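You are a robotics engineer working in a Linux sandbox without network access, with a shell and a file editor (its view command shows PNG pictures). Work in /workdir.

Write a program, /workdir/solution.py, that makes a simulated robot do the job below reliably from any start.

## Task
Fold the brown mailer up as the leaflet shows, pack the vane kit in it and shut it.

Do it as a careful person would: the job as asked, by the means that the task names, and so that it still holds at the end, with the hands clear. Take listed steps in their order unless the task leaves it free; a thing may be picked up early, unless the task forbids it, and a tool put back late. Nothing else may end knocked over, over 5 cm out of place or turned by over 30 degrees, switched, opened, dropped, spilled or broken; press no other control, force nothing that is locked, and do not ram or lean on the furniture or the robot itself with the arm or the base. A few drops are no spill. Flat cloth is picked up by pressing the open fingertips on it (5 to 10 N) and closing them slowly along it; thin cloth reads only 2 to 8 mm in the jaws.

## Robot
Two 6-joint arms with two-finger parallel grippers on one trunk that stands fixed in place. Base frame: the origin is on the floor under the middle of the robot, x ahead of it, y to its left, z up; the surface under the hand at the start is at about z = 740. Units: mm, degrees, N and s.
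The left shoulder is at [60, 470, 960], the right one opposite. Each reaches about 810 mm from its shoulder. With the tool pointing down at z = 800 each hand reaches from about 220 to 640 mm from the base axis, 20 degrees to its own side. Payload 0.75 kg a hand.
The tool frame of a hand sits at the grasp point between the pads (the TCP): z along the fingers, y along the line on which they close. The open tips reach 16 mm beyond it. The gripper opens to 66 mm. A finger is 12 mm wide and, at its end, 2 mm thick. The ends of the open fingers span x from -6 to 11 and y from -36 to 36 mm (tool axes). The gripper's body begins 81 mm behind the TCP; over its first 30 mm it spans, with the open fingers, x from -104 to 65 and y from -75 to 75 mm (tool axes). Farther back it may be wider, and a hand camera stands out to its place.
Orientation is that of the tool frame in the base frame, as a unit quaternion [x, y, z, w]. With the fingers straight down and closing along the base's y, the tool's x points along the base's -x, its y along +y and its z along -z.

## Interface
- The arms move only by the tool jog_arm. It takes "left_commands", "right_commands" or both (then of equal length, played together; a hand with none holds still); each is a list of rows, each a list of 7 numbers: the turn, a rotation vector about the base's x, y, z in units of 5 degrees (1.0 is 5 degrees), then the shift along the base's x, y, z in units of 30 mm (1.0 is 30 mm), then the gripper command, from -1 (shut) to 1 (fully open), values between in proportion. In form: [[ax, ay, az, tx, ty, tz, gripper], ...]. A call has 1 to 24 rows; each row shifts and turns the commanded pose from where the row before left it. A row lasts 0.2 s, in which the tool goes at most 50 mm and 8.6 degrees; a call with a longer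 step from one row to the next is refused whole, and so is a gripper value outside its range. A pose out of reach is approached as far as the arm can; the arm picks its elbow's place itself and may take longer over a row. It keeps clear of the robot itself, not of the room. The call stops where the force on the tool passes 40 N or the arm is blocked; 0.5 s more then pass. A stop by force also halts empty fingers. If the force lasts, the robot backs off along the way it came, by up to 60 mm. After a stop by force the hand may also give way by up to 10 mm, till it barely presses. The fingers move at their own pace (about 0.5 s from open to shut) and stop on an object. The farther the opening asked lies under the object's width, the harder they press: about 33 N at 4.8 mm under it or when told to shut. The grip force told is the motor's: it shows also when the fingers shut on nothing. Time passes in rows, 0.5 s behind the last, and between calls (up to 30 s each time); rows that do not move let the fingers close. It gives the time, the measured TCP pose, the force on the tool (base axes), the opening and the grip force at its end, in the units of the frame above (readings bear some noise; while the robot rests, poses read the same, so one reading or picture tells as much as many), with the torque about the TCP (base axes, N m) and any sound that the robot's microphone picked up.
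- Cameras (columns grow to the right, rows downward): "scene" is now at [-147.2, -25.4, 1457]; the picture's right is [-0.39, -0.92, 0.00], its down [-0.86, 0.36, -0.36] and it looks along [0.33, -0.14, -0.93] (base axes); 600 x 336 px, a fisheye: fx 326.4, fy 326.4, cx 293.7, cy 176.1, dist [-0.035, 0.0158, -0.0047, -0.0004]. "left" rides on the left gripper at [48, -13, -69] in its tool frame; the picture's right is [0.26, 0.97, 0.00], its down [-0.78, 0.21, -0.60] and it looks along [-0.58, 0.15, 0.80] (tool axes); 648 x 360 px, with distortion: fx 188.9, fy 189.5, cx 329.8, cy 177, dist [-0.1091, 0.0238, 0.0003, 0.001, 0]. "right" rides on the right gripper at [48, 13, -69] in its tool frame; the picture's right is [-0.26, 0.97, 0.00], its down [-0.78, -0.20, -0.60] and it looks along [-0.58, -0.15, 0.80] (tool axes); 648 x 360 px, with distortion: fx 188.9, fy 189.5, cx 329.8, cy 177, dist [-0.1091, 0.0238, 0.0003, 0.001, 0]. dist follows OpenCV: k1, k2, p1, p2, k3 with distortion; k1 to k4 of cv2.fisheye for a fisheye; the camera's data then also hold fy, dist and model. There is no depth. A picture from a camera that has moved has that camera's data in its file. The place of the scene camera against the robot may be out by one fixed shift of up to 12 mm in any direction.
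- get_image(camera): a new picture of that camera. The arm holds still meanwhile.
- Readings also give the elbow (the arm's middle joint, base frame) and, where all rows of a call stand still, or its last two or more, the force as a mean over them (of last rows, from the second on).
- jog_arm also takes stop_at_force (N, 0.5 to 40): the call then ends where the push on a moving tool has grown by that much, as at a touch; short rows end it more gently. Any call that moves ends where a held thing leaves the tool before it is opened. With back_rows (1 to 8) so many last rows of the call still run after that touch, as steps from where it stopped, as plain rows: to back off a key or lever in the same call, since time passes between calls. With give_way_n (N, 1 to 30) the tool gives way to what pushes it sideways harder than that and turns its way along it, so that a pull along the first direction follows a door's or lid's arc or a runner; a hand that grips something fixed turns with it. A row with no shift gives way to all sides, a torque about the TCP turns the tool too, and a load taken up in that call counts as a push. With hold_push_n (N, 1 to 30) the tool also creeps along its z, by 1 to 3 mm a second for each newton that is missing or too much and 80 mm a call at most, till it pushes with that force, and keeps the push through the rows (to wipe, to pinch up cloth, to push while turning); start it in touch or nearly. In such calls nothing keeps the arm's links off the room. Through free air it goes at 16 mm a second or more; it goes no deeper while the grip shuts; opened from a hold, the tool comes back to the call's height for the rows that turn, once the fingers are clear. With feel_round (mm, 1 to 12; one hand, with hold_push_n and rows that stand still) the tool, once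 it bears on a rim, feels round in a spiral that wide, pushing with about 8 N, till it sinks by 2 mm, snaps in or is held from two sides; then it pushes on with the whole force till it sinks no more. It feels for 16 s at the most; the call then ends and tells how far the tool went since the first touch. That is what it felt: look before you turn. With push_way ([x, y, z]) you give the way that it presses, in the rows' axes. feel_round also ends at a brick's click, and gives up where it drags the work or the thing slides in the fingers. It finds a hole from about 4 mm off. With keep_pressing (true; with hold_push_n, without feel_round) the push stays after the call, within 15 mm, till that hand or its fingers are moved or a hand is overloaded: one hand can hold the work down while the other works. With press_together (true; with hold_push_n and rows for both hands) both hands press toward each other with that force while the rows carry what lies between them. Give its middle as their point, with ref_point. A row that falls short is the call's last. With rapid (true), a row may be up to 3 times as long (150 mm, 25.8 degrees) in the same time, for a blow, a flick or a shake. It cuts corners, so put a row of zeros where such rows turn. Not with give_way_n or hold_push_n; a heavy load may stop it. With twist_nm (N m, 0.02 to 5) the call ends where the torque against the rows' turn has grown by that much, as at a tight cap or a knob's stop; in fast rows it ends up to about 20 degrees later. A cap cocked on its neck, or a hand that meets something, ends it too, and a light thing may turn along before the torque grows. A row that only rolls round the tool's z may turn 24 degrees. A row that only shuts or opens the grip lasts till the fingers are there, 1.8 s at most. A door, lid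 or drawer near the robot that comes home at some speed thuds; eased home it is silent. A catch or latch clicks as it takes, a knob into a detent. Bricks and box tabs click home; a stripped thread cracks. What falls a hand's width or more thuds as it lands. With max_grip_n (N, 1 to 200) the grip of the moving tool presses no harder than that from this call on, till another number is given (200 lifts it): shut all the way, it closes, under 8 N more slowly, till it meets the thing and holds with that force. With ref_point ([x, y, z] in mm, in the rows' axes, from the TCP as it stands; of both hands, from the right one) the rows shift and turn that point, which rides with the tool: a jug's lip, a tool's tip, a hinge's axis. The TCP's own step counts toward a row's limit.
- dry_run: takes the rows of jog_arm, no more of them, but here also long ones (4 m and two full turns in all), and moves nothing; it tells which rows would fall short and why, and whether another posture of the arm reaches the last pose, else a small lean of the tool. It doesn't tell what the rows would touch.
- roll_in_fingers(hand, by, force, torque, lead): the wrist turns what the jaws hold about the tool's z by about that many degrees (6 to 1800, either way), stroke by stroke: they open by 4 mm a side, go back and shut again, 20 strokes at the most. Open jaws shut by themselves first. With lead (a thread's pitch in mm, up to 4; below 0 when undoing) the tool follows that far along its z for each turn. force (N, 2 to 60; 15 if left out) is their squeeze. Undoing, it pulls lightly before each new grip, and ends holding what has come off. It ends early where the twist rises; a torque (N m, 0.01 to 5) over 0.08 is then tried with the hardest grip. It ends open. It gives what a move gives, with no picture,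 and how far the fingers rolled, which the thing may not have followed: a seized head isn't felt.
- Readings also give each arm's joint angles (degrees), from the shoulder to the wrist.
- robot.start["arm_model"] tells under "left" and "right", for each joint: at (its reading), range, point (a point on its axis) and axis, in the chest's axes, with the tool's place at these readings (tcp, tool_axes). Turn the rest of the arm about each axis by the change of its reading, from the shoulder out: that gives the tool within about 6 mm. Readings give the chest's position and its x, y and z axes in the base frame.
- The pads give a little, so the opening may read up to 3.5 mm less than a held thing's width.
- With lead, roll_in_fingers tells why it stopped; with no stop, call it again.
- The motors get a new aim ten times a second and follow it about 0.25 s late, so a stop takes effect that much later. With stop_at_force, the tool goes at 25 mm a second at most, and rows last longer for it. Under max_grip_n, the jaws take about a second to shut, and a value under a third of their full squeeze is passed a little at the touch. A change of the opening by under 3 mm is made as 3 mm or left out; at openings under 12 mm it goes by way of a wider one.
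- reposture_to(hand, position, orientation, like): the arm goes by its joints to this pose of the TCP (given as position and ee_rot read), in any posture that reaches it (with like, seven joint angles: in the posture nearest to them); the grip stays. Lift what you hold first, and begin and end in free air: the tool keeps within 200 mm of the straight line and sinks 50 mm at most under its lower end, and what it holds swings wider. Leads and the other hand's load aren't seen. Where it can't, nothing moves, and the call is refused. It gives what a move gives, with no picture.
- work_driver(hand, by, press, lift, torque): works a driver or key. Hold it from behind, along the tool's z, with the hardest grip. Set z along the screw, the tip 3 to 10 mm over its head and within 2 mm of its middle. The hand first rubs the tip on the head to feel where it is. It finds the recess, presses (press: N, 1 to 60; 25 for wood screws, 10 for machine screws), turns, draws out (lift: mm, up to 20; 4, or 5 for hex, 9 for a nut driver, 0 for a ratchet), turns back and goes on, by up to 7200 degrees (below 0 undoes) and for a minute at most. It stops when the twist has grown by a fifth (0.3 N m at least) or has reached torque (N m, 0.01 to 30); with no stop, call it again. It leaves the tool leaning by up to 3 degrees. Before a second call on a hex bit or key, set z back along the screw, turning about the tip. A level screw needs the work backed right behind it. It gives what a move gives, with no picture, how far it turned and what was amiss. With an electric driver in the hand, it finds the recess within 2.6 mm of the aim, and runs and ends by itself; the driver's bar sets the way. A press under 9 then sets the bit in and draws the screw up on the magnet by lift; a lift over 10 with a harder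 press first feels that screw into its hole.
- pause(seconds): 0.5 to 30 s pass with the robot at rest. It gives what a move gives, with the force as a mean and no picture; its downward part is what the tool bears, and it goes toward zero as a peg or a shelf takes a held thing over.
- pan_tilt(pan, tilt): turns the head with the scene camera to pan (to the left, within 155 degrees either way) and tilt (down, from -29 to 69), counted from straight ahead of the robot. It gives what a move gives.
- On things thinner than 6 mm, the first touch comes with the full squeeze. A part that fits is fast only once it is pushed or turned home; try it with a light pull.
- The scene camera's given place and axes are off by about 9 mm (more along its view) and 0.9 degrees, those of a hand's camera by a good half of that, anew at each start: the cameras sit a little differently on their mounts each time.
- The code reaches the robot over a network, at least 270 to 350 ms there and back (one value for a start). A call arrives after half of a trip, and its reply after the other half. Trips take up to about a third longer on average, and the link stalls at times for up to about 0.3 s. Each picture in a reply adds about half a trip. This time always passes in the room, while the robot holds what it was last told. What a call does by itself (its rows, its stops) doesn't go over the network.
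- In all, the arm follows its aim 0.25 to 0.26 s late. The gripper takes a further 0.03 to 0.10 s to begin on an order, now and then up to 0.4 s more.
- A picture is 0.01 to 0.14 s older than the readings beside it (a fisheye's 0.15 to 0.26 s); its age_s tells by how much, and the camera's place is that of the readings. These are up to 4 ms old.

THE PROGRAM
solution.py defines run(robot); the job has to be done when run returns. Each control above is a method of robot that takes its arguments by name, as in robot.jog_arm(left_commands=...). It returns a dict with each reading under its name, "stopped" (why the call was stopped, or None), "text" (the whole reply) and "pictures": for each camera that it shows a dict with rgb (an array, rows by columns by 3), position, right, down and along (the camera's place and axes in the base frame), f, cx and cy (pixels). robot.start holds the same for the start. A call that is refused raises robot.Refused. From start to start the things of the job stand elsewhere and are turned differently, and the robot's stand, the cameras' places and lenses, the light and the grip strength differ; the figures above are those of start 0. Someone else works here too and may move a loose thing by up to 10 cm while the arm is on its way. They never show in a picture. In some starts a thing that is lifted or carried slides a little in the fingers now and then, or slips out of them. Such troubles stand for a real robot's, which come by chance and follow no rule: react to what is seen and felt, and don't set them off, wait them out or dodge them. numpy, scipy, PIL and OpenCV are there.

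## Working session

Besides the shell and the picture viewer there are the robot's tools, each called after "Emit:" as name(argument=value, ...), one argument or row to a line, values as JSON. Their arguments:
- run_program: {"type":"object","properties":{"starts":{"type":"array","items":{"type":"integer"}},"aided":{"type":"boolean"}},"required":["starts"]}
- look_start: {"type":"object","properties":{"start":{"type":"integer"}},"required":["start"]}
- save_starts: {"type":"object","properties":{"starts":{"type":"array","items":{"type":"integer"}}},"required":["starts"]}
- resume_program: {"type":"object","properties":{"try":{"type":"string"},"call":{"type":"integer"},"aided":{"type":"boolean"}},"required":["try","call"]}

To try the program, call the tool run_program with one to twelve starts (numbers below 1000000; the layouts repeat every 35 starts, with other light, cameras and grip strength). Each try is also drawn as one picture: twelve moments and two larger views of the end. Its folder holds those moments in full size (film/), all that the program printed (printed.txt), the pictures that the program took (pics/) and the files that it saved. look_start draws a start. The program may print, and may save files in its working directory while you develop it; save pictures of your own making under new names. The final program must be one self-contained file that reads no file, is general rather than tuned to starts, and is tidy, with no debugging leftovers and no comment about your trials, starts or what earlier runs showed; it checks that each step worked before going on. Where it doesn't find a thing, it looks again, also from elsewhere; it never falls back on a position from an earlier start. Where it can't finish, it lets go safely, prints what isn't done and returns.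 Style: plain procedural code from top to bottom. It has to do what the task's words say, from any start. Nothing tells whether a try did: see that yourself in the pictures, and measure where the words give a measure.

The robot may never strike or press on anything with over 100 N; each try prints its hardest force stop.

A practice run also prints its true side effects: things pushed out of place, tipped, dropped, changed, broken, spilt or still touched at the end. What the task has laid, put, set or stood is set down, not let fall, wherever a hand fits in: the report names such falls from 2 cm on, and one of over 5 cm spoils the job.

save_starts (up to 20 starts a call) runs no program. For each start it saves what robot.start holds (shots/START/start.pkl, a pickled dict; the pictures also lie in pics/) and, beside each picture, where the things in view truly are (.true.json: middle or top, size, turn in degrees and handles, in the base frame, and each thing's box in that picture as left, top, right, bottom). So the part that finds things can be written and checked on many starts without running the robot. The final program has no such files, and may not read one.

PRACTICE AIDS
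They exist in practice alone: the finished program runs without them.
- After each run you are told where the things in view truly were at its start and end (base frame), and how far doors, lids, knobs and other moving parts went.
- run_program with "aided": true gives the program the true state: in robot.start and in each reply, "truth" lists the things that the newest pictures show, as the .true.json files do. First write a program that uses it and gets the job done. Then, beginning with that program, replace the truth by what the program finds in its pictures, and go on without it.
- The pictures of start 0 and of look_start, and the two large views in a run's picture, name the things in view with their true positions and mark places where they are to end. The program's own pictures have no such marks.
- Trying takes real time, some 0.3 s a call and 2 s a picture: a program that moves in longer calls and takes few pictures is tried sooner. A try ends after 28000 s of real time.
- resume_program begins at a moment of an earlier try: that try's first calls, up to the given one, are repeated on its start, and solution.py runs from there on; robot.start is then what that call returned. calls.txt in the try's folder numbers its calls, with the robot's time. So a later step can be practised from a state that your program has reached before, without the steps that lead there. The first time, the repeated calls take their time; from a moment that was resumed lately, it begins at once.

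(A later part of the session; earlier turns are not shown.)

Emit:
run_program(
  starts=[132,133,134,135,136,137,138,139,140,141,142,144],
  aided=false,
)

```text
start 132: the program ran to its end; ended at 942 s after 441 calls; force stops 0; side effects: none; picture: runs/091_start132/film.png
truly, at the start (base frame, mm): brown mailer middle [343.0, 104.0, 741.0], turned -82.0 degrees; vane kit middle [409.0, -174.0, 753.0], turned -66.0 degrees; brown mailer inside top [347.0, 105.0, 743.0], turned -82.0 degrees; brown mailer right inner wall middle [367.0, -69.0, 741.0], turned to 0.0 degrees (shut 90.0, open 0.0); brown mailer left outer wall middle [327.0, 218.0, 741.0], turned to -0.0 degrees (shut 90.0, open 0.0); brown mailer right wall top middle [363.0, -40.0, 741.0], turned to 0.0 degrees (shut 90.0, open 0.0); brown mailer left front ear middle [251.0, 200.0, 741.0], turned to -0.0 degrees (shut 90.0, open 0.0); brown mailer front wall middle [265.0, 93.0, 741.0], turned to 0.0 degrees (shut 90.0, open 0.0); brown mailer left wall top middle [323.0, 247.0, 741.0], turned to 0.0 degrees (shut 90.0, open 0.0); brown mailer right outer wall middle [359.0, -10.0, 741.0], turned to -0.0 degrees (shut 90.0, open 0.0); brown mailer left back ear middle [405.0, 221.0, 741.0], turned to 0.0 degrees (shut 90.0, open 0.0); brown mailer right front ear middle [281.0, -13.0, 741.0], turned to -0.0 degrees (shut 90.0, open 0.0); brown mailer back wall middle [421.0, 115.0, 741.0], turned to -0.0 degrees (shut 90.0, open 0.0); brown mailer left inner wall middle [319.0, 276.0, 741.0], turned to 0.0 degrees (shut 90.0, open 0.0); brown mailer right back ear middle [435.0, 8.0, 741.0], turned to 0.0 degrees (shut 90.0, open 0.0); brown mailer left lid wing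 middle [485.0, 221.0, 741.0], turned to 0.0 degrees (shut 90.0, open 0.0)
truly, at the end (base frame, mm): brown mailer middle [395.0, -7.0, 741.0], turned -85.0 degrees; vane kit middle [397.0, -14.0, 756.0], turned -89.0 degrees; brown mailer right wall top middle [403.0, -92.0, 795.0], turned to 85.8 degrees (shut 90.0, open 0.0); brown mailer left wall top middle [388.0, 78.0, 795.0], turned to 85.2 degrees (shut 90.0, open 0.0); brown mailer right front ear middle [373.0, -95.0, 767.0], turned to 89.4 degrees (shut 90.0, open 0.0); brown mailer left outer wall middle [388.0, 81.0, 768.0], turned to 89.5 degrees (shut 90.0, open 0.0); brown mailer right inner wall middle [403.0, -88.0, 769.0], turned to 93.5 degrees (shut 90.0, open 0.0); brown mailer right lid wing middle [403.0, -83.0, 773.0], turned to 91.5 degrees (shut 90.0, open 0.0); brown mailer left lid wing middle [389.0, 69.0, 773.0], turned to 91.5 degrees (shut 90.0, open 0.0); brown mailer right back ear middle [432.0, -90.0, 766.0], turned to 89.5 degrees (shut 90.0, open 0.0); brown mailer lid middle [396.0, -7.0, 792.0], turned to 91.3 degrees (shut 90.0, open 0.0); brown mailer front wall middle [343.0, -12.0, 768.0], turned to 89.2 degrees (shut 90.0, open 0.0); brown mailer tuck flap middle [346.0, -12.0, 767.0], turned to 88.2 degrees (shut 90.0, open 0.0); brown mailer back wall middle [447.0, -3.0, 768.0], turned to 91.3 degrees (shut 90.0, open 0.0)
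truly, parts that move: brown mailer right inner wall turns from 90 (shut) to 0 (open) degrees: 0 at the start, 0 to 110.8 on the way, 93.5 at the end; brown mailer left outer wall turns from 90 (shut) to 0 (open) degrees: -0 at the start, -0.1 to 90.5 on the way, 89.5 at the end; brown mailer right wall top turns from 90 (shut) to 0 (open) degrees: 0 at the start, 0 to 99.4 on the way, 85.8 at the end; brown mailer left front ear turns from 90 (shut) to 0 (open) degrees: -0 at the start, -38.3 to 172 on the way, 89.5 at the end; brown mailer front wall turns from 90 (shut) to 0 (open) degrees: 0 at the start, 0 to 151.1 on the way, 89.2 at the end; brown mailer left wall top turns from 90 (shut) to 0 (open) degrees: 0 at the start, -0.2 to 96.2 on the way, 85.2 at the end; brown mailer right outer wall turns from 90 (shut) to 0 (open) degrees: -0 at the start, -0 to 90.4 on the way, 89.5 at the end; brown mailer left back ear turns from 90 (shut) to 0 (open) degrees: 0 at the start, -27.7 to 172 on the way, 89.9 at the end
The mailer is folded, packed and shut.

start 133: the program ran to its end; ended at 1015 s after 482 calls; force stops 0; side effects: none; picture: runs/091_start133/film.png
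truly, at the start (base frame, mm): brown mailer middle [302.0, 135.0, 741.0], turned -94.0 degrees; vane kit middle [419.0, -75.0, 753.0], turned 5.0 degrees; brown mailer inside top [306.0, 135.0, 743.0], turned -94.0 degrees; brown mailer right inner wall middle [289.0, -39.0, 741.0], turned to 0.0 degrees (shut 90.0, open 0.0); brown mailer right wall top middle [291.0, -10.0, 741.0], turned to 0.0 degrees (shut 90.0, open 0.0); brown mailer right outer wall middle [293.0, 20.0, 741.0], turned to -0.0 degrees (shut 90.0, open 0.0); brown mailer right front ear middle [217.0, 33.0, 741.0], turned to -0.0 degrees (shut 90.0, open 0.0); brown mailer right back ear middle [371.0, 21.0, 741.0], turned to 0.0 degrees (shut 90.0, open 0.0); brown mailer left outer wall middle [311.0, 250.0, 741.0], turned to -0.0 degrees (shut 90.0, open 0.0); brown mailer left wall top middle [313.0, 279.0, 741.0], turned to 0.0 degrees (shut 90.0, open 0.0); brown mailer left back ear middle [388.0, 236.0, 741.0], turned to 0.0 degrees (shut 90.0, open 0.0); brown mailer left inner wall middle [316.0, 309.0, 741.0], turned to 0.0 degrees (shut 90.0, open 0.0); brown mailer left front ear middle [233.0, 248.0, 741.0], turned to -0.0 degrees (shut 90.0, open 0.0); brown mailer back wall middle [381.0, 129.0, 741.0], turned to -0.0 degrees (shut 90.0, open 0.0); brown mailer left lid wing middle [467.0, 219.0, 741.0], turned to 0.0 degrees (shut 90.0, open 0.0); brown mailer right lid wing middle [452.0, 27.0, 741.0], turned to 0.0 degrees (shut 90.0, open 0.0)
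truly, at the end (base frame, mm): brown mailer middle [379.0, 4.0, 741.0], turned -88.0 degrees; vane kit middle [381.0, -1.0, 756.0], turned -93.0 degrees; brown mailer left wall top middle [376.0, 89.0, 795.0], turned to 86.2 degrees (shut 90.0, open 0.0); brown mailer right wall top middle [382.0, -82.0, 795.0], turned to 86.3 degrees (shut 90.0, open 0.0); brown mailer left outer wall middle [376.0, 92.0, 768.0], turned to 89.5 degrees (shut 90.0, open 0.0); brown mailer right front ear middle [352.0, -83.0, 767.0], turned to 89.4 degrees (shut 90.0, open 0.0); brown mailer right outer wall middle [383.0, -85.0, 768.0], turned to 89.5 degrees (shut 90.0, open 0.0); brown mailer left lid wing middle [377.0, 80.0, 773.0], turned to 90.7 degrees (shut 90.0, open 0.0); brown mailer right inner wall middle [382.0, -78.0, 769.0], turned to 92.9 degrees (shut 90.0, open 0.0); brown mailer right lid wing middle [382.0, -71.0, 773.0], turned to 98.1 degrees (shut 90.0, open 0.0); brown mailer right back ear middle [412.0, -80.0, 766.0], turned to 89.5 degrees (shut 90.0, open 0.0); brown mailer lid middle [380.0, 4.0, 792.0], turned to 91.3 degrees (shut 90.0, open 0.0); brown mailer front wall middle [326.0, 2.0, 768.0], turned to 89.2 degrees (shut 90.0, open 0.0); brown mailer tuck flap middle [329.0, 2.0, 767.0], turned to 88.2 degrees (shut 90.0, open 0.0); brown mailer back wall middle [431.0, 6.0, 768.0], turned to 91.3 degrees (shut 90.0, open 0.0); leaflet middle [679.0, 78.0, 873.0], turned -89.0 degrees
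truly, parts that move: brown mailer right inner wall turns from 90 (shut) to 0 (open) degrees: 0 at the start, 0 to 108 on the way, 92.9 at the end; brown mailer right wall top turns from 90 (shut) to 0 (open) degrees: 0 at the start, 0 to 99.3 on the way, 86.3 at the end; brown mailer right outer wall turns from 90 (shut) to 0 (open) degrees: -0 at the start, -0 to 90.4 on the way, 89.5 at the end; brown mailer right front ear turns from 90 (shut) to 0 (open) degrees: -0 at the start, -35.1 to 172 on the way, 89.4 at the end; brown mailer right back ear turns from 90 (shut) to 0 (open) degrees: 0 at the start, -19.5 to 172 on the way, 89.5 at the end; brown mailer left outer wall turns from 90 (shut) to 0 (open) degrees: -0 at the start, -0.1 to 90.5 on the way, 89.5 at the end; brown mailer left wall top turns from 90 (shut) to 0 (open) degrees: 0 at the start, -0.2 to 93.4 on the way, 86.2 at the end; brown mailer left back ear turns from 90 (shut) to 0 (open) degrees: 0 at the start, -21.1 to 172 on the way, 90 at the end
The mailer is folded, packed and shut.

start 134: the program ran to its end; ended at 990 s after 485 calls; force stops 0; side effects: none; picture: runs/091_start134/film.png
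truly, at the start (base frame, mm): brown mailer middle [321.0, 88.0, 741.0], turned -60.0 degrees; vane kit middle [394.0, -233.0, 753.0], turned 32.0 degrees; brown mailer inside top [324.0, 90.0, 743.0], turned -60.0 degrees; brown mailer back wall middle [389.0, 127.0, 741.0], turned to -0.0 degrees (shut 90.0, open 0.0); brown mailer left outer wall middle [264.0, 188.0, 741.0], turned to -0.0 degrees (shut 90.0, open 0.0); brown mailer left back ear middle [335.0, 220.0, 741.0], turned to 0.0 degrees (shut 90.0, open 0.0); brown mailer front wall middle [252.0, 49.0, 741.0], turned to 0.0 degrees (shut 90.0, open 0.0); brown mailer left wall top middle [249.0, 214.0, 741.0], turned to 0.0 degrees (shut 90.0, open 0.0); brown mailer lid middle [456.0, 166.0, 741.0], turned to -0.0 degrees (shut 90.0, open 0.0); brown mailer left front ear middle [200.0, 143.0, 741.0], turned to -0.0 degrees (shut 90.0, open 0.0); brown mailer right back ear middle [441.0, 33.0, 741.0], turned to 0.0 degrees (shut 90.0, open 0.0); brown mailer right outer wall middle [378.0, -12.0, 741.0], turned to -0.0 degrees (shut 90.0, open 0.0); brown mailer left lid wing middle [410.0, 249.0, 741.0], turned to 0.0 degrees (shut 90.0, open 0.0); brown mailer right front ear middle [306.0, -44.0, 741.0], turned to -0.0 degrees (shut 90.0, open 0.0); brown mailer left inner wall middle [234.0, 239.0, 741.0], turned to 0.0 degrees (shut 90.0, open 0.0); brown mailer right inner wall middle [407.0, -63.0, 741.0], turned to 0.0 degrees (shut 90.0, open 0.0)
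truly, at the end (base frame, mm): brown mailer middle [368.0, 1.0, 741.0], turned -83.0 degrees; vane kit middle [368.0, -5.0, 756.0], turned 95.0 degrees; brown mailer left wall top middle [358.0, 85.0, 795.0], turned to 86.7 degrees (shut 90.0, open 0.0); brown mailer right wall top middle [377.0, -84.0, 795.0], turned to 87.1 degrees (shut 90.0, open 0.0); brown mailer left outer wall middle [358.0, 89.0, 768.0], turned to 89.5 degrees (shut 90.0, open 0.0); brown mailer right front ear middle [348.0, -87.0, 767.0], turned to 89.4 degrees (shut 90.0, open 0.0); brown mailer left lid wing middle [359.0, 77.0, 773.0], turned to 90.7 degrees (shut 90.0, open 0.0); brown mailer right outer wall middle [378.0, -87.0, 768.0], turned to 89.5 degrees (shut 90.0, open 0.0); brown mailer right inner wall middle [377.0, -80.0, 769.0], turned to 92.1 degrees (shut 90.0, open 0.0); brown mailer right lid wing middle [377.0, -75.0, 773.0], turned to 92.3 degrees (shut 90.0, open 0.0); brown mailer right back ear middle [406.0, -81.0, 766.0], turned to 89.5 degrees (shut 90.0, open 0.0); brown mailer lid middle [368.0, 1.0, 792.0], turned to 91.5 degrees (shut 90.0, open 0.0); brown mailer front wall middle [315.0, -5.0, 768.0], turned to 89.3 degrees (shut 90.0, open 0.0); brown mailer tuck flap middle [318.0, -5.0, 767.0], turned to 88.0 degrees (shut 90.0, open 0.0); brown mailer back wall middle [419.0, 7.0, 768.0], turned to 91.2 degrees (shut 90.0, open 0.0)
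truly, parts that move: brown mailer back wall turns from 90 (shut) to 0 (open) degrees: -0 at the start, -0 to 147.6 on the way, 91.2 at the end; brown mailer left outer wall turns from 90 (shut) to 0 (open) degrees: -0 at the start, -0.1 to 90.5 on the way, 89.5 at the end; brown mailer left back ear turns from 90 (shut) to 0 (open) degrees: 0 at the start, -31.4 to 172 on the way, 89.9 at the end; brown mailer front wall turns from 90 (shut) to 0 (open) degrees: 0 at the start, 0 to 152.4 on the way, 89.3 at the end; brown mailer left wall top turns from 90 (shut) to 0 (open) degrees: 0 at the start, -0.3 to 98.5 on the way, 86.7 at the end; brown mailer lid turns from 90 (shut) to 0 (open) degrees: -0 at the start, -36.2 to 91.5 on the way, 91.5 at the end; brown mailer left front ear turns from 90 (shut) to 0 (open) degrees: -0 at the start, -44 to 172 on the way, 89.4 at the end; brown mailer right back ear turns from 90 (shut) to 0 (open) degrees: 0 at the start, -28.8 to 172 on the way, 89.5 at the end
The mailer is folded, packed and shut.

start 135: the program ran to its end; ended at 970 s after 458 calls; force stops 0; side effects: none; picture: runs/091_start135/film.png
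truly, at the start (base frame, mm): brown mailer middle [345.0, 264.0, 741.0], turned -134.0 degrees; vane kit middle [383.0, -156.0, 753.0], turned -129.0 degrees; brown mailer inside top [348.0, 262.0, 743.0], turned -134.0 degrees; brown mailer front wall middle [288.0, 319.0, 741.0], turned to 0.0 degrees (shut 90.0, open 0.0); brown mailer left front ear middle [363.0, 396.0, 741.0], turned to -0.0 degrees (shut 90.0, open 0.0); brown mailer left outer wall middle [425.0, 348.0, 741.0], turned to -0.0 degrees (shut 90.0, open 0.0); brown mailer left wall top middle [445.0, 369.0, 741.0], turned to 0.0 degrees (shut 90.0, open 0.0); brown mailer left inner wall middle [466.0, 390.0, 741.0], turned to 0.0 degrees (shut 90.0, open 0.0); brown mailer left back ear middle [476.0, 289.0, 741.0], turned to 0.0 degrees (shut 90.0, open 0.0); brown mailer back wall middle [403.0, 210.0, 741.0], turned to -0.0 degrees (shut 90.0, open 0.0); brown mailer right lid wing middle [393.0, 86.0, 741.0], turned to 0.0 degrees (shut 90.0, open 0.0); brown mailer right back ear middle [327.0, 133.0, 741.0], turned to 0.0 degrees (shut 90.0, open 0.0); brown mailer right front ear middle [215.0, 240.0, 741.0], turned to -0.0 degrees (shut 90.0, open 0.0); brown mailer right inner wall middle [225.0, 138.0, 741.0], turned to 0.0 degrees (shut 90.0, open 0.0); brown mailer right outer wall middle [266.0, 181.0, 741.0], turned to -0.0 degrees (shut 90.0, open 0.0); brown mailer right wall top middle [245.0, 159.0, 741.0], turned to 0.0 degrees (shut 90.0, open 0.0)
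truly, at the end (base frame, mm): brown mailer middle [373.0, -10.0, 741.0], turned -88.0 degrees; vane kit middle [375.0, -6.0, 756.0], turned -95.0 degrees; brown mailer right wall top middle [376.0, -95.0, 795.0], turned to 86.2 degrees (shut 90.0, open 0.0); brown mailer left wall top middle [370.0, 76.0, 795.0], turned to 86.1 degrees (shut 90.0, open 0.0); brown mailer right front ear middle [346.0, -96.0, 767.0], turned to 89.4 degrees (shut 90.0, open 0.0); brown mailer right outer wall middle [376.0, -98.0, 768.0], turned to 89.5 degrees (shut 90.0, open 0.0); brown mailer right inner wall middle [376.0, -91.0, 769.0], turned to 93.0 degrees (shut 90.0, open 0.0); brown mailer right lid wing middle [376.0, -86.0, 773.0], turned to 91.0 degrees (shut 90.0, open 0.0); brown mailer right back ear middle [405.0, -94.0, 766.0], turned to 89.5 degrees (shut 90.0, open 0.0); brown mailer left outer wall middle [370.0, 79.0, 768.0], turned to 89.5 degrees (shut 90.0, open 0.0); brown mailer left lid wing middle [371.0, 67.0, 773.0], turned to 90.3 degrees (shut 90.0, open 0.0); brown mailer lid middle [374.0, -10.0, 792.0], turned to 91.3 degrees (shut 90.0, open 0.0); brown mailer front wall middle [320.0, -11.0, 768.0], turned to 89.1 degrees (shut 90.0, open 0.0); brown mailer tuck flap middle [323.0, -11.0, 767.0], turned to 88.2 degrees (shut 90.0, open 0.0); brown mailer back wall middle [425.0, -8.0, 768.0], turned to 91.3 degrees (shut 90.0, open 0.0); leaflet middle [681.0, 245.0, 873.0], turned -95.0 degrees
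truly, parts that move: brown mailer front wall turns from 90 (shut) to 0 (open) degrees: 0 at the start, 0 to 149.3 on the way, 89.1 at the end; brown mailer left front ear turns from 90 (shut) to 0 (open) degrees: -0 at the start, -31.2 to 172 on the way, 89.4 at the end; brown mailer left outer wall turns from 90 (shut) to 0 (open) degrees: -0 at the start, -0.1 to 90.5 on the way, 89.5 at the end; brown mailer left wall top turns from 90 (shut) to 0 (open) degrees: 0 at the start, -0.3 to 98.2 on the way, 86.1 at the end; brown mailer left inner wall turns from 90 (shut) to 0 (open) degrees: 0 at the start, 0 to 110.8 on the way, 93.1 at the end; brown mailer left back ear turns from 90 (shut) to 0 (open) degrees: 0 at the start, -23.5 to 172 on the way, 89.6 at the end; brown mailer back wall turns from 90 (shut) to 0 (open) degrees: -0 at the start, -0.1 to 145 on the way, 91.3 at the end; brown mailer right lid wing turns from 90 (shut) to 0 (open) degrees: 0 at the start, -10.7 to 172 on the way, 91 at the end
The mailer is folded, packed and shut.

start 136: the program ran to its end; ended at 972 s after 459 calls; force stops 0; side effects: none; picture: runs/091_start136/film.png
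truly, at the start (base frame, mm): brown mailer middle [350.0, 239.0, 741.0], turned -99.0 degrees; vane kit middle [297.0, -106.0, 753.0], turned 121.0 degrees; brown mailer inside top [354.0, 239.0, 743.0], turned -99.0 degrees; brown mailer right inner wall middle [322.0, 68.0, 741.0], turned to 0.0 degrees (shut 90.0, open 0.0); brown mailer right wall top middle [327.0, 96.0, 741.0], turned to 0.0 degrees (shut 90.0, open 0.0); brown mailer left back ear middle [444.0, 333.0, 741.0], turned to 0.0 degrees (shut 90.0, open 0.0); brown mailer left inner wall middle [379.0, 411.0, 741.0], turned to 0.0 degrees (shut 90.0, open 0.0); brown mailer left wall top middle [374.0, 382.0, 741.0], turned to 0.0 degrees (shut 90.0, open 0.0); brown mailer left outer wall middle [369.0, 353.0, 741.0], turned to -0.0 degrees (shut 90.0, open 0.0); brown mailer right outer wall middle [331.0, 126.0, 741.0], turned to -0.0 degrees (shut 90.0, open 0.0); brown mailer right front ear middle [256.0, 146.0, 741.0], turned to -0.0 degrees (shut 90.0, open 0.0); brown mailer left lid wing middle [521.0, 309.0, 741.0], turned to 0.0 degrees (shut 90.0, open 0.0); brown mailer right back ear middle [409.0, 120.0, 741.0], turned to 0.0 degrees (shut 90.0, open 0.0); brown mailer left front ear middle [291.0, 358.0, 741.0], turned to -0.0 degrees (shut 90.0, open 0.0); brown mailer back wall middle [428.0, 226.0, 741.0], turned to -0.0 degrees (shut 90.0, open 0.0); brown mailer lid middle [505.0, 214.0, 741.0], turned to -0.0 degrees (shut 90.0, open 0.0)
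truly, at the end (base frame, mm): brown mailer middle [376.0, 3.0, 741.0], turned -91.0 degrees; vane kit middle [378.0, -1.0, 756.0], turned 86.0 degrees; brown mailer left wall top middle [377.0, 88.0, 795.0], turned to 86.7 degrees (shut 90.0, open 0.0); brown mailer right wall top middle [375.0, -82.0, 795.0], turned to 85.6 degrees (shut 90.0, open 0.0); brown mailer left outer wall middle [377.0, 91.0, 768.0], turned to 89.5 degrees (shut 90.0, open 0.0); brown mailer left lid wing middle [377.0, 80.0, 773.0], turned to 90.1 degrees (shut 90.0, open 0.0); brown mailer right front ear middle [345.0, -82.0, 767.0], turned to 89.4 degrees (shut 90.0, open 0.0); brown mailer right outer wall middle [375.0, -86.0, 768.0], turned to 89.5 degrees (shut 90.0, open 0.0); brown mailer right inner wall middle [375.0, -78.0, 769.0], turned to 93.6 degrees (shut 90.0, open 0.0); brown mailer right lid wing middle [376.0, -74.0, 773.0], turned to 91.4 degrees (shut 90.0, open 0.0); brown mailer right back ear middle [404.0, -82.0, 766.0], turned to 89.5 degrees (shut 90.0, open 0.0); brown mailer lid middle [376.0, 3.0, 792.0], turned to 91.3 degrees (shut 90.0, open 0.0); brown mailer front wall middle [323.0, 3.0, 768.0], turned to 89.2 degrees (shut 90.0, open 0.0); brown mailer tuck flap middle [326.0, 3.0, 767.0], turned to 88.3 degrees (shut 90.0, open 0.0); brown mailer back wall middle [428.0, 2.0, 768.0], turned to 91.3 degrees (shut 90.0, open 0.0); leaflet middle [746.0, 288.0, 873.0], turned -71.0 degrees
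truly, parts that move: brown mailer right inner wall turns from 90 (shut) to 0 (open) degrees: 0 at the start, 0 to 110.5 on the way, 93.6 at the end; brown mailer right wall top turns from 90 (shut) to 0 (open) degrees: 0 at the start, 0 to 99.3 on the way, 85.6 at the end; brown mailer left back ear turns from 90 (shut) to 0 (open) degrees: 0 at the start, -32.1 to 172 on the way, 90 at the end; brown mailer left inner wall turns from 90 (shut) to 0 (open) degrees: 0 at the start, 0 to 109.7 on the way, 92.5 at the end; brown mailer left wall top turns from 90 (shut) to 0 (open) degrees: 0 at the start, -0.3 to 98.5 on the way, 86.7 at the end; brown mailer left outer wall turns from 90 (shut) to 0 (open) degrees: -0 at the start, -0.1 to 90.5 on the way, 89.5 at the end; brown mailer right outer wall turns from 90 (shut) to 0 (open) degrees: -0 at the start, -0 to 90.5 on the way, 89.5 at the end; brown mailer right front ear turns from 90 (shut) to 0 (open) degrees: -0 at the start, -37.6 to 172 on the way, 89.4 at the end
The mailer is folded, packed and shut.

start 137: the program ran to its end; ended at 1091 s after 533 calls; force stops 1, the hardest at 40 N; side effects: none; picture: runs/091_start137/film.png
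truly, at the start (base frame, mm): brown mailer middle [421.0, 249.0, 741.0], turned -123.0 degrees; vane kit middle [395.0, -88.0, 753.0], turned 116.0 degrees; brown mailer inside top [424.0, 246.0, 743.0], turned -123.0 degrees; brown mailer right inner wall middle [326.0, 103.0, 741.0], turned to 0.0 degrees (shut 90.0, open 0.0); brown mailer right wall top middle [342.0, 127.0, 741.0], turned to 0.0 degrees (shut 90.0, open 0.0); brown mailer right outer wall middle [358.0, 152.0, 741.0], turned to -0.0 degrees (shut 90.0, open 0.0); brown mailer right back ear middle [427.0, 116.0, 741.0], turned to 0.0 degrees (shut 90.0, open 0.0); brown mailer right front ear middle [297.0, 201.0, 741.0], turned to -0.0 degrees (shut 90.0, open 0.0); brown mailer left front ear middle [415.0, 381.0, 741.0], turned to -0.0 degrees (shut 90.0, open 0.0); brown mailer right lid wing middle [500.0, 82.0, 741.0], turned to 0.0 degrees (shut 90.0, open 0.0); brown mailer left wall top middle [500.0, 370.0, 741.0], turned to 0.0 degrees (shut 90.0, open 0.0); brown mailer left outer wall middle [484.0, 345.0, 741.0], turned to -0.0 degrees (shut 90.0, open 0.0); brown mailer left inner wall middle [516.0, 394.0, 741.0], turned to 0.0 degrees (shut 90.0, open 0.0); brown mailer front wall middle [355.0, 292.0, 741.0], turned to 0.0 degrees (shut 90.0, open 0.0); brown mailer left back ear middle [545.0, 296.0, 741.0], turned to 0.0 degrees (shut 90.0, open 0.0); brown mailer back wall middle [487.0, 205.0, 741.0], turned to -0.0 degrees (shut 90.0, open 0.0)
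truly, at the end (base frame, mm): brown mailer middle [381.0, -3.0, 741.0], turned -100.0 degrees; vane kit middle [386.0, -6.0, 756.0], turned 80.0 degrees; brown mailer right wall top middle [367.0, -87.0, 795.0], turned to 86.1 degrees (shut 90.0, open 0.0); brown mailer left wall top middle [395.0, 81.0, 795.0], turned to 85.7 degrees (shut 90.0, open 0.0); brown mailer right inner wall middle [368.0, -83.0, 769.0], turned to 93.2 degrees (shut 90.0, open 0.0); brown mailer right front ear middle [337.0, -81.0, 767.0], turned to 89.4 degrees (shut 90.0, open 0.0); brown mailer left outer wall middle [396.0, 85.0, 768.0], turned to 89.5 degrees (shut 90.0, open 0.0); brown mailer left lid wing middle [394.0, 73.0, 773.0], turned to 91.1 degrees (shut 90.0, open 0.0); brown mailer lid middle [382.0, -3.0, 792.0], turned to 91.3 degrees (shut 90.0, open 0.0); brown mailer front wall middle [329.0, 6.0, 768.0], turned to 89.2 degrees (shut 90.0, open 0.0); brown mailer tuck flap middle [332.0, 6.0, 767.0], turned to 88.2 degrees (shut 90.0, open 0.0)
truly, parts that move: brown mailer right inner wall turns from 90 (shut) to 0 (open) degrees: 0 at the start, 0 to 109.8 on the way, 93.2 at the end; brown mailer right wall top turns from 90 (shut) to 0 (open) degrees: 0 at the start, 0 to 99.2 on the way, 86.1 at the end; brown mailer right outer wall turns from 90 (shut) to 0 (open) degrees: -0 at the start, -0 to 90.5 on the way, 89.5 at the end; brown mailer right back ear turns from 90 (shut) to 0 (open) degrees: 0 at the start, -23.5 to 172 on the way, 89.5 at the end; brown mailer right front ear turns from 90 (shut) to 0 (open) degrees: -0 at the start, -28.9 to 172 on the way, 89.4 at the end; brown mailer left front ear turns from 90 (shut) to 0 (open) degrees: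 -0 at the start, -28.9 to 172 on the way, 89.6 at the end; brown mailer right lid wing turns from 90 (shut) to 0 (open) degrees: 0 at the start, -11.5 to 172 on the way, 91.4 at the end; brown mailer left wall top turns from 90 (shut) to 0 (open) degrees: 0 at the start, -0.5 to 96.3 on the way, 85.7 at the end
The mailer is folded, packed and shut.

start 138: the program ran to its end; ended at 941 s after 448 calls; force stops 0; side effects: none; picture: runs/091_start138/film.png
truly, at the start (base frame, mm): brown mailer middle [366.0, 116.0, 741.0], turned -88.0 degrees; vane kit middle [332.0, -135.0, 753.0], turned -105.0 degrees; brown mailer inside top [370.0, 116.0, 743.0], turned -88.0 degrees; brown mailer right inner wall middle [373.0, -58.0, 741.0], turned to 0.0 degrees (shut 90.0, open 0.0); brown mailer right wall top middle [372.0, -29.0, 741.0], turned to 0.0 degrees (shut 90.0, open 0.0); brown mailer right outer wall middle [371.0, 1.0, 741.0], turned to -0.0 degrees (shut 90.0, open 0.0); brown mailer right front ear middle [293.0, 5.0, 741.0], turned to -0.0 degrees (shut 90.0, open 0.0); brown mailer right back ear middle [448.0, 12.0, 741.0], turned to 0.0 degrees (shut 90.0, open 0.0); brown mailer left outer wall middle [361.0, 231.0, 741.0], turned to -0.0 degrees (shut 90.0, open 0.0); brown mailer left wall top middle [360.0, 261.0, 741.0], turned to 0.0 degrees (shut 90.0, open 0.0); brown mailer left back ear middle [439.0, 227.0, 741.0], turned to 0.0 degrees (shut 90.0, open 0.0); brown mailer left front ear middle [284.0, 220.0, 741.0], turned to -0.0 degrees (shut 90.0, open 0.0); brown mailer back wall middle [445.0, 119.0, 741.0], turned to -0.0 degrees (shut 90.0, open 0.0); brown mailer left inner wall middle [359.0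, 290.0, 741.0], turned to 0.0 degrees (shut 90.0, open 0.0); brown mailer front wall middle [287.0, 113.0, 741.0], turned to 0.0 degrees (shut 90.0, open 0.0); brown mailer right lid wing middle [527.0, 27.0, 741.0], turned to 0.0 degrees (shut 90.0, open 0.0)
truly, at the end (base frame, mm): brown mailer middle [383.0, -1.0, 741.0], turned -90.0 degrees; vane kit middle [381.0, 1.0, 756.0], turned -98.0 degrees; brown mailer right wall top middle [383.0, -86.0, 795.0], turned to 86.9 degrees (shut 90.0, open 0.0); brown mailer left wall top middle [383.0, 85.0, 795.0], turned to 87.8 degrees (shut 90.0, open 0.0); brown mailer right outer wall middle [384.0, -89.0, 768.0], turned to 89.5 degrees (shut 90.0, open 0.0); brown mailer right front ear middle [353.0, -86.0, 767.0], turned to 89.4 degrees (shut 90.0, open 0.0); brown mailer left outer wall middle [383.0, 88.0, 768.0], turned to 89.5 degrees (shut 90.0, open 0.0); brown mailer right inner wall middle [383.0, -82.0, 769.0], turned to 92.3 degrees (shut 90.0, open 0.0); brown mailer right lid wing middle [384.0, -78.0, 773.0], turned to 89.8 degrees (shut 90.0, open 0.0); brown mailer left lid wing middle [384.0, 76.0, 773.0], turned to 91.0 degrees (shut 90.0, open 0.0); brown mailer right back ear middle [413.0, -86.0, 766.0], turned to 89.5 degrees (shut 90.0, open 0.0); brown mailer lid middle [384.0, -1.0, 792.0], turned to 91.3 degrees (shut 90.0, open 0.0); brown mailer front wall middle [331.0, -1.0, 768.0], turned to 89.2 degrees (shut 90.0, open 0.0); brown mailer tuck flap middle [334.0, -1.0, 767.0], turned to 88.2 degrees (shut 90.0, open 0.0); brown mailer back wall middle [435.0, -1.0, 768.0], turned to 91.3 degrees (shut 90.0, open 0.0)
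truly, parts that move: brown mailer right inner wall turns from 90 (shut) to 0 (open) degrees: 0 at the start, 0 to 108.6 on the way, 92.3 at the end; brown mailer right wall top turns from 90 (shut) to 0 (open) degrees: 0 at the start, 0 to 99.4 on the way, 86.9 at the end; brown mailer right outer wall turns from 90 (shut) to 0 (open) degrees: -0 at the start, -0 to 90.4 on the way, 89.5 at the end; brown mailer right front ear turns from 90 (shut) to 0 (open) degrees: -0 at the start, -37.3 to 172 on the way, 89.4 at the end; brown mailer right back ear turns from 90 (shut) to 0 (open) degrees: 0 at the start, -23.8 to 172 on the way, 89.5 at the end; brown mailer left outer wall turns from 90 (shut) to 0 (open) degrees: -0 at the start, -0.1 to 90.5 on the way, 89.5 at the end; brown mailer left wall top turns from 90 (shut) to 0 (open) degrees: 0 at the start, -0.3 to 95.3 on the way, 87.8 at the end; brown mailer left back ear turns from 90 (shut) to 0 (open) degrees: 0 at the start, -23.8 to 172 on the way, 90 at the end
The mailer is folded, packed and shut.

start 139: the program ran to its end; ended at 1052 s after 516 calls; force stops 0; side effects: none; picture: runs/091_start139/film.png
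truly, at the start (base frame, mm): brown mailer middle [410.0, 178.0, 741.0], turned -31.0 degrees; vane kit middle [416.0, -126.0, 753.0], turned 78.0 degrees; brown mailer inside top [412.0, 182.0, 743.0], turned -31.0 degrees; brown mailer left lid wing middle [407.0, 362.0, 741.0], turned to 0.0 degrees (shut 90.0, open 0.0); brown mailer lid middle [489.0, 313.0, 741.0], turned to -0.0 degrees (shut 90.0, open 0.0); brown mailer tuck flap middle [527.0, 376.0, 741.0], turned to -0.0 degrees (shut 90.0, open 0.0); brown mailer left back ear middle [357.0, 300.0, 741.0], turned to 0.0 degrees (shut 90.0, open 0.0); brown mailer back wall middle [450.0, 246.0, 741.0], turned to -0.0 degrees (shut 90.0, open 0.0); brown mailer left outer wall middle [311.0, 237.0, 741.0], turned to -0.0 degrees (shut 90.0, open 0.0); brown mailer right lid wing middle [573.0, 265.0, 741.0], turned to 0.0 degrees (shut 90.0, open 0.0); brown mailer left wall top middle [285.0, 252.0, 741.0], turned to 0.0 degrees (shut 90.0, open 0.0); brown mailer left inner wall middle [260.0, 267.0, 741.0], turned to 0.0 degrees (shut 90.0, open 0.0); brown mailer right front ear middle [463.0, 56.0, 741.0], turned to -0.0 degrees (shut 90.0, open 0.0); brown mailer front wall middle [370.0, 110.0, 741.0], turned to 0.0 degrees (shut 90.0, open 0.0); brown mailer right back ear middle [542.0, 190.0, 741.0], turned to 0.0 degrees (shut 90.0, open 0.0); brown mailer left front ear middle [278.0, 166.0, 741.0], turned to -0.0 degrees (shut 90.0, open 0.0)
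truly, at the end (base frame, mm): brown mailer middle [373.0, 0.0, 741.0], turned -91.0 degrees; vane kit middle [375.0, -1.0, 756.0], turned 81.0 degrees; brown mailer right wall top middle [372.0, -85.0, 795.0], turned to 86.1 degrees (shut 90.0, open 0.0); brown mailer left wall top middle [374.0, 85.0, 795.0], turned to 84.8 degrees (shut 90.0, open 0.0); brown mailer right outer wall middle [372.0, -89.0, 768.0], turned to 89.5 degrees (shut 90.0, open 0.0); brown mailer left outer wall middle [374.0, 88.0, 768.0], turned to 89.5 degrees (shut 90.0, open 0.0); brown mailer right front ear middle [342.0, -85.0, 767.0], turned to 89.4 degrees (shut 90.0, open 0.0); brown mailer right inner wall middle [372.0, -81.0, 769.0], turned to 93.1 degrees (shut 90.0, open 0.0); brown mailer right lid wing middle [373.0, -76.0, 773.0], turned to 92.0 degrees (shut 90.0, open 0.0); brown mailer left lid wing middle [375.0, 77.0, 773.0], turned to 91.1 degrees (shut 90.0, open 0.0); brown mailer right back ear middle [402.0, -86.0, 766.0], turned to 89.5 degrees (shut 90.0, open 0.0); brown mailer lid middle [374.0, 0.0, 792.0], turned to 91.5 degrees (shut 90.0, open 0.0); brown mailer front wall middle [321.0, 1.0, 768.0], turned to 89.3 degrees (shut 90.0, open 0.0); brown mailer tuck flap middle [324.0, 1.0, 767.0], turned to 88.0 degrees (shut 90.0, open 0.0); brown mailer back wall middle [425.0, -1.0, 768.0], turned to 91.2 degrees (shut 90.0, open 0.0)
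truly, parts that move: brown mailer left lid wing turns from 90 (shut) to 0 (open) degrees: 0 at the start, -1.3 to 172 on the way, 91.1 at the end; brown mailer lid turns from 90 (shut) to 0 (open) degrees: -0 at the start, -39.5 to 91.5 on the way, 91.5 at the end; brown mailer tuck flap turns from 90 (shut) to 0 (open) degrees: -0 at the start, -0 to 123.3 on the way, 88 at the end; brown mailer left back ear turns from 90 (shut) to 0 (open) degrees: 0 at the start, -29.7 to 172 on the way, 90.1 at the end; brown mailer back wall turns from 90 (shut) to 0 (open) degrees: -0 at the start, -0.1 to 146.4 on the way, 91.2 at the end; brown mailer left outer wall turns from 90 (shut) to 0 (open) degrees: -0 at the start, -0.1 to 90.5 on the way, 89.5 at the end; brown mailer right lid wing turns from 90 (shut) to 0 (open) degrees: 0 at the start, -11.9 to 172 on the way, 92 at the end; brown mailer left wall top turns from 90 (shut) to 0 (open) degrees: 0 at the start, -0.4 to 97.8 on the way, 84.8 at the end
The mailer is folded, packed and shut.

start 140: the program ran to its end; ended at 1029 s after 480 calls; force stops 0; side effects: none; picture: runs/091_start140/film.png
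truly, at the start (base frame, mm): brown mailer middle [328.0, 169.0, 741.0], turned -96.0 degrees; vane kit middle [372.0, -139.0, 753.0], turned -137.0 degrees; brown mailer inside top [332.0, 169.0, 743.0], turned -96.0 degrees; brown mailer right inner wall middle [309.0, -4.0, 741.0], turned to 0.0 degrees (shut 90.0, open 0.0); brown mailer right wall top middle [312.0, 25.0, 741.0], turned to 0.0 degrees (shut 90.0, open 0.0); brown mailer right outer wall middle [315.0, 55.0, 741.0], turned to -0.0 degrees (shut 90.0, open 0.0); brown mailer right back ear middle [393.0, 53.0, 741.0], turned to 0.0 degrees (shut 90.0, open 0.0); brown mailer left inner wall middle [348.0, 342.0, 741.0], turned to 0.0 degrees (shut 90.0, open 0.0); brown mailer left wall top middle [345.0, 313.0, 741.0], turned to 0.0 degrees (shut 90.0, open 0.0); brown mailer left outer wall middle [341.0, 283.0, 741.0], turned to -0.0 degrees (shut 90.0, open 0.0); brown mailer right front ear middle [239.0, 71.0, 741.0], turned to -0.0 degrees (shut 90.0, open 0.0); brown mailer right lid wing middle [474.0, 56.0, 741.0], turned to 0.0 degrees (shut 90.0, open 0.0); brown mailer left back ear middle [418.0, 267.0, 741.0], turned to 0.0 degrees (shut 90.0, open 0.0); brown mailer left front ear middle [263.0, 285.0, 741.0], turned to -0.0 degrees (shut 90.0, open 0.0); brown mailer left lid wing middle [495.0, 247.0, 741.0], turned to 0.0 degrees (shut 90.0, open 0.0); brown mailer back wall middle [407.0, 160.0, 741.0], turned to -0.0 degrees (shut 90.0, open 0.0)
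truly, at the end (base frame, mm): brown mailer middle [381.0, -10.0, 741.0], turned -91.0 degrees; vane kit middle [384.0, -12.0, 756.0], turned -96.0 degrees; brown mailer right wall top middle [380.0, -95.0, 795.0], turned to 85.8 degrees (shut 90.0, open 0.0); brown mailer left wall top middle [382.0, 75.0, 795.0], turned to 86.5 degrees (shut 90.0, open 0.0); brown mailer right outer wall middle [380.0, -98.0, 768.0], turned to 89.5 degrees (shut 90.0, open 0.0); brown mailer right front ear middle [350.0, -95.0, 767.0], turned to 89.4 degrees (shut 90.0, open 0.0); brown mailer right inner wall middle [380.0, -91.0, 769.0], turned to 93.4 degrees (shut 90.0, open 0.0); brown mailer right lid wing middle [381.0, -87.0, 773.0], turned to 91.0 degrees (shut 90.0, open 0.0); brown mailer left outer wall middle [382.0, 79.0, 768.0], turned to 89.5 degrees (shut 90.0, open 0.0); brown mailer right back ear middle [409.0, -95.0, 766.0], turned to 89.5 degrees (shut 90.0, open 0.0); brown mailer left lid wing middle [382.0, 65.0, 773.0], turned to 95.1 degrees (shut 90.0, open 0.0); brown mailer lid middle [382.0, -10.0, 792.0], turned to 91.4 degrees (shut 90.0, open 0.0); brown mailer front wall middle [328.0, -9.0, 768.0], turned to 89.3 degrees (shut 90.0, open 0.0); brown mailer tuck flap middle [331.0, -9.0, 767.0], turned to 88.1 degrees (shut 90.0, open 0.0); brown mailer back wall middle [433.0, -11.0, 768.0], turned to 91.2 degrees (shut 90.0, open 0.0)
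truly, parts that move: brown mailer right inner wall turns from 90 (shut) to 0 (open) degrees: 0 at the start, 0 to 110.9 on the way, 93.4 at the end; brown mailer right wall top turns from 90 (shut) to 0 (open) degrees: 0 at the start, 0 to 99.5 on the way, 85.8 at the end; brown mailer right outer wall turns from 90 (shut) to 0 (open) degrees: -0 at the start, -0 to 90.5 on the way, 89.5 at the end; brown mailer right back ear turns from 90 (shut) to 0 (open) degrees: 0 at the start, -21.6 to 172 on the way, 89.5 at the end; brown mailer left inner wall turns from 90 (shut) to 0 (open) degrees: 0 at the start, 0 to 109.2 on the way, 92.8 at the end; brown mailer left wall top turns from 90 (shut) to 0 (open) degrees: 0 at the start, -0.2 to 95.2 on the way, 86.5 at the end; brown mailer left outer wall turns from 90 (shut) to 0 (open) degrees: -0 at the start, -0.1 to 90.5 on the way, 89.5 at the end; brown mailer right front ear turns from 90 (shut) to 0 (open) degrees: -0 at the start, -34.1 to 172 on the way, 89.4 at the end
The mailer is folded, packed and shut.

start 141: the program ran to its end; ended at 995 s after 471 calls; force stops 0; side effects: none; picture: runs/091_start141/film.png
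truly, at the start (base frame, mm): brown mailer middle [231.0, 85.0, 741.0], turned -90.0 degrees; vane kit middle [334.0, -221.0, 753.0], turned -3.0 degrees; brown mailer inside top [235.0, 85.0, 743.0], turned -90.0 degrees; brown mailer back wall middle [310.0, 86.0, 741.0], turned to -0.0 degrees (shut 90.0, open 0.0); brown mailer left back ear middle [308.0, 194.0, 741.0], turned to 0.0 degrees (shut 90.0, open 0.0); brown mailer lid middle [388.0, 86.0, 741.0], turned to -0.0 degrees (shut 90.0, open 0.0); brown mailer left lid wing middle [388.0, 182.0, 741.0], turned to 0.0 degrees (shut 90.0, open 0.0); brown mailer left outer wall middle [231.0, 200.0, 741.0], turned to -0.0 degrees (shut 90.0, open 0.0); brown mailer right inner wall middle [232.0, -89.0, 741.0], turned to 0.0 degrees (shut 90.0, open 0.0); brown mailer right wall top middle [232.0, -60.0, 741.0], turned to 0.0 degrees (shut 90.0, open 0.0); brown mailer left wall top middle [230.0, 230.0, 741.0], turned to 0.0 degrees (shut 90.0, open 0.0); brown mailer tuck flap middle [461.0, 87.0, 741.0], turned to -0.0 degrees (shut 90.0, open 0.0); brown mailer right back ear middle [310.0, -22.0, 741.0], turned to 0.0 degrees (shut 90.0, open 0.0); brown mailer right lid wing middle [389.0, -10.0, 741.0], turned to 0.0 degrees (shut 90.0, open 0.0); brown mailer right outer wall middle [232.0, -30.0, 741.0], turned to -0.0 degrees (shut 90.0, open 0.0); brown mailer left inner wall middle [230.0, 259.0, 741.0], turned to 0.0 degrees (shut 90.0, open 0.0)
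truly, at the end (base frame, mm): brown mailer middle [370.0, -10.0, 741.0], turned -90.0 degrees; vane kit middle [373.0, -12.0, 756.0], turned -95.0 degrees; brown mailer right wall top middle [371.0, -95.0, 795.0], turned to 86.1 degrees (shut 90.0, open 0.0); brown mailer left wall top middle [370.0, 75.0, 795.0], turned to 85.3 degrees (shut 90.0, open 0.0); brown mailer right outer wall middle [371.0, -99.0, 768.0], turned to 89.5 degrees (shut 90.0, open 0.0); brown mailer right front ear middle [341.0, -95.0, 767.0], turned to 89.4 degrees (shut 90.0, open 0.0); brown mailer right inner wall middle [371.0, -91.0, 769.0], turned to 93.1 degrees (shut 90.0, open 0.0); brown mailer right lid wing middle [371.0, -87.0, 773.0], turned to 89.9 degrees (shut 90.0, open 0.0); brown mailer right back ear middle [400.0, -95.0, 766.0], turned to 89.5 degrees (shut 90.0, open 0.0); brown mailer left outer wall middle [370.0, 79.0, 768.0], turned to 89.5 degrees (shut 90.0, open 0.0); brown mailer left lid wing middle [370.0, 67.0, 773.0], turned to 89.7 degrees (shut 90.0, open 0.0); brown mailer lid middle [370.0, -10.0, 792.0], turned to 91.2 degrees (shut 90.0, open 0.0); brown mailer front wall middle [317.0, -10.0, 768.0], turned to 89.0 degrees (shut 90.0, open 0.0); brown mailer tuck flap middle [320.0, -10.0, 767.0], turned to 88.3 degrees (shut 90.0, open 0.0); brown mailer back wall middle [422.0, -10.0, 768.0], turned to 91.4 degrees (shut 90.0, open 0.0)
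truly, parts that move: brown mailer back wall turns from 90 (shut) to 0 (open) degrees: -0 at the start, -0 to 144.9 on the way, 91.4 at the end; brown mailer left back ear turns from 90 (shut) to 0 (open) degrees: 0 at the start, -23.8 to 172 on the way, 90.1 at the end; brown mailer lid turns from 90 (shut) to 0 (open) degrees: -0 at the start, -40.4 to 91.2 on the way, 91.2 at the end; brown mailer left lid wing turns from 90 (shut) to 0 (open) degrees: 0 at the start, 0 to 172 on the way, 89.7 at the end; brown mailer left outer wall turns from 90 (shut) to 0 (open) degrees: -0 at the start, -0 to 90.5 on the way, 89.5 at the end; brown mailer right inner wall turns from 90 (shut) to 0 (open) degrees: 0 at the start, 0 to 109.5 on the way, 93.1 at the end; brown mailer right wall top turns from 90 (shut) to 0 (open) degrees: 0 at the start, 0 to 98.9 on the way, 86.1 at the end; brown mailer left wall top turns from 90 (shut) to 0 (open) degrees: 0 at the start, -0.2 to 91.8 on the way, 85.3 at the end
The mailer is folded, packed and shut.

start 142: the program ran to its end; ended at 954 s after 453 calls; force stops 0; side effects: none; picture: runs/091_start142/film.png
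truly, at the start (base frame, mm): brown mailer middle [334.0, 81.0, 741.0], turned -107.0 degrees; vane kit middle [323.0, -170.0, 753.0], turned -27.0 degrees; brown mailer inside top [338.0, 80.0, 743.0], turned -107.0 degrees; brown mailer right inner wall middle [284.0, -86.0, 741.0], turned to 0.0 degrees (shut 90.0, open 0.0); brown mailer right wall top middle [293.0, -58.0, 741.0], turned to 0.0 degrees (shut 90.0, open 0.0); brown mailer right back ear middle [378.0, -44.0, 741.0], turned to 0.0 degrees (shut 90.0, open 0.0); brown mailer right outer wall middle [301.0, -29.0, 741.0], turned to -0.0 degrees (shut 90.0, open 0.0); brown mailer right lid wing middle [457.0, -56.0, 741.0], turned to 0.0 degrees (shut 90.0, open 0.0); brown mailer right front ear middle [229.0, 0.0, 741.0], turned to -0.0 degrees (shut 90.0, open 0.0); brown mailer back wall middle [410.0, 58.0, 741.0], turned to -0.0 degrees (shut 90.0, open 0.0); brown mailer left front ear middle [291.0, 207.0, 741.0], turned to -0.0 degrees (shut 90.0, open 0.0); brown mailer left outer wall middle [367.0, 191.0, 741.0], turned to -0.0 degrees (shut 90.0, open 0.0); brown mailer left wall top middle [376.0, 220.0, 741.0], turned to 0.0 degrees (shut 90.0, open 0.0); brown mailer front wall middle [259.0, 104.0, 741.0], turned to 0.0 degrees (shut 90.0, open 0.0); brown mailer lid middle [484.0, 36.0, 741.0], turned to -0.0 degrees (shut 90.0, open 0.0); brown mailer left inner wall middle [384.0, 248.0, 741.0], turned to 0.0 degrees (shut 90.0, open 0.0)
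truly, at the end (base frame, mm): brown mailer middle [391.0, -10.0, 741.0], turned -86.0 degrees; vane kit middle [395.0, -16.0, 756.0], turned -90.0 degrees; brown mailer right wall top middle [397.0, -95.0, 795.0], turned to 86.4 degrees (shut 90.0, open 0.0); brown mailer right front ear middle [367.0, -97.0, 767.0], turned to 89.4 degrees (shut 90.0, open 0.0); brown mailer left wall top middle [386.0, 75.0, 795.0], turned to 86.5 degrees (shut 90.0, open 0.0); brown mailer right outer wall middle [397.0, -98.0, 768.0], turned to 89.5 degrees (shut 90.0, open 0.0); brown mailer right inner wall middle [396.0, -91.0, 769.0], turned to 92.8 degrees (shut 90.0, open 0.0); brown mailer right lid wing middle [397.0, -86.0, 773.0], turned to 91.4 degrees (shut 90.0, open 0.0); brown mailer right back ear middle [426.0, -93.0, 766.0], turned to 89.5 degrees (shut 90.0, open 0.0); brown mailer left outer wall middle [386.0, 78.0, 768.0], turned to 89.5 degrees (shut 90.0, open 0.0); brown mailer left lid wing middle [387.0, 66.0, 773.0], turned to 91.2 degrees (shut 90.0, open 0.0); brown mailer lid middle [392.0, -10.0, 792.0], turned to 91.4 degrees (shut 90.0, open 0.0); brown mailer front wall middle [339.0, -13.0, 768.0], turned to 89.2 degrees (shut 90.0, open 0.0); brown mailer tuck flap middle [342.0, -13.0, 767.0], turned to 88.1 degrees (shut 90.0, open 0.0); leaflet middle [657.0, 202.0, 873.0], turned -74.0 degrees; brown mailer back wall middle [443.0, -7.0, 768.0], turned to 91.2 degrees (shut 90.0, open 0.0)
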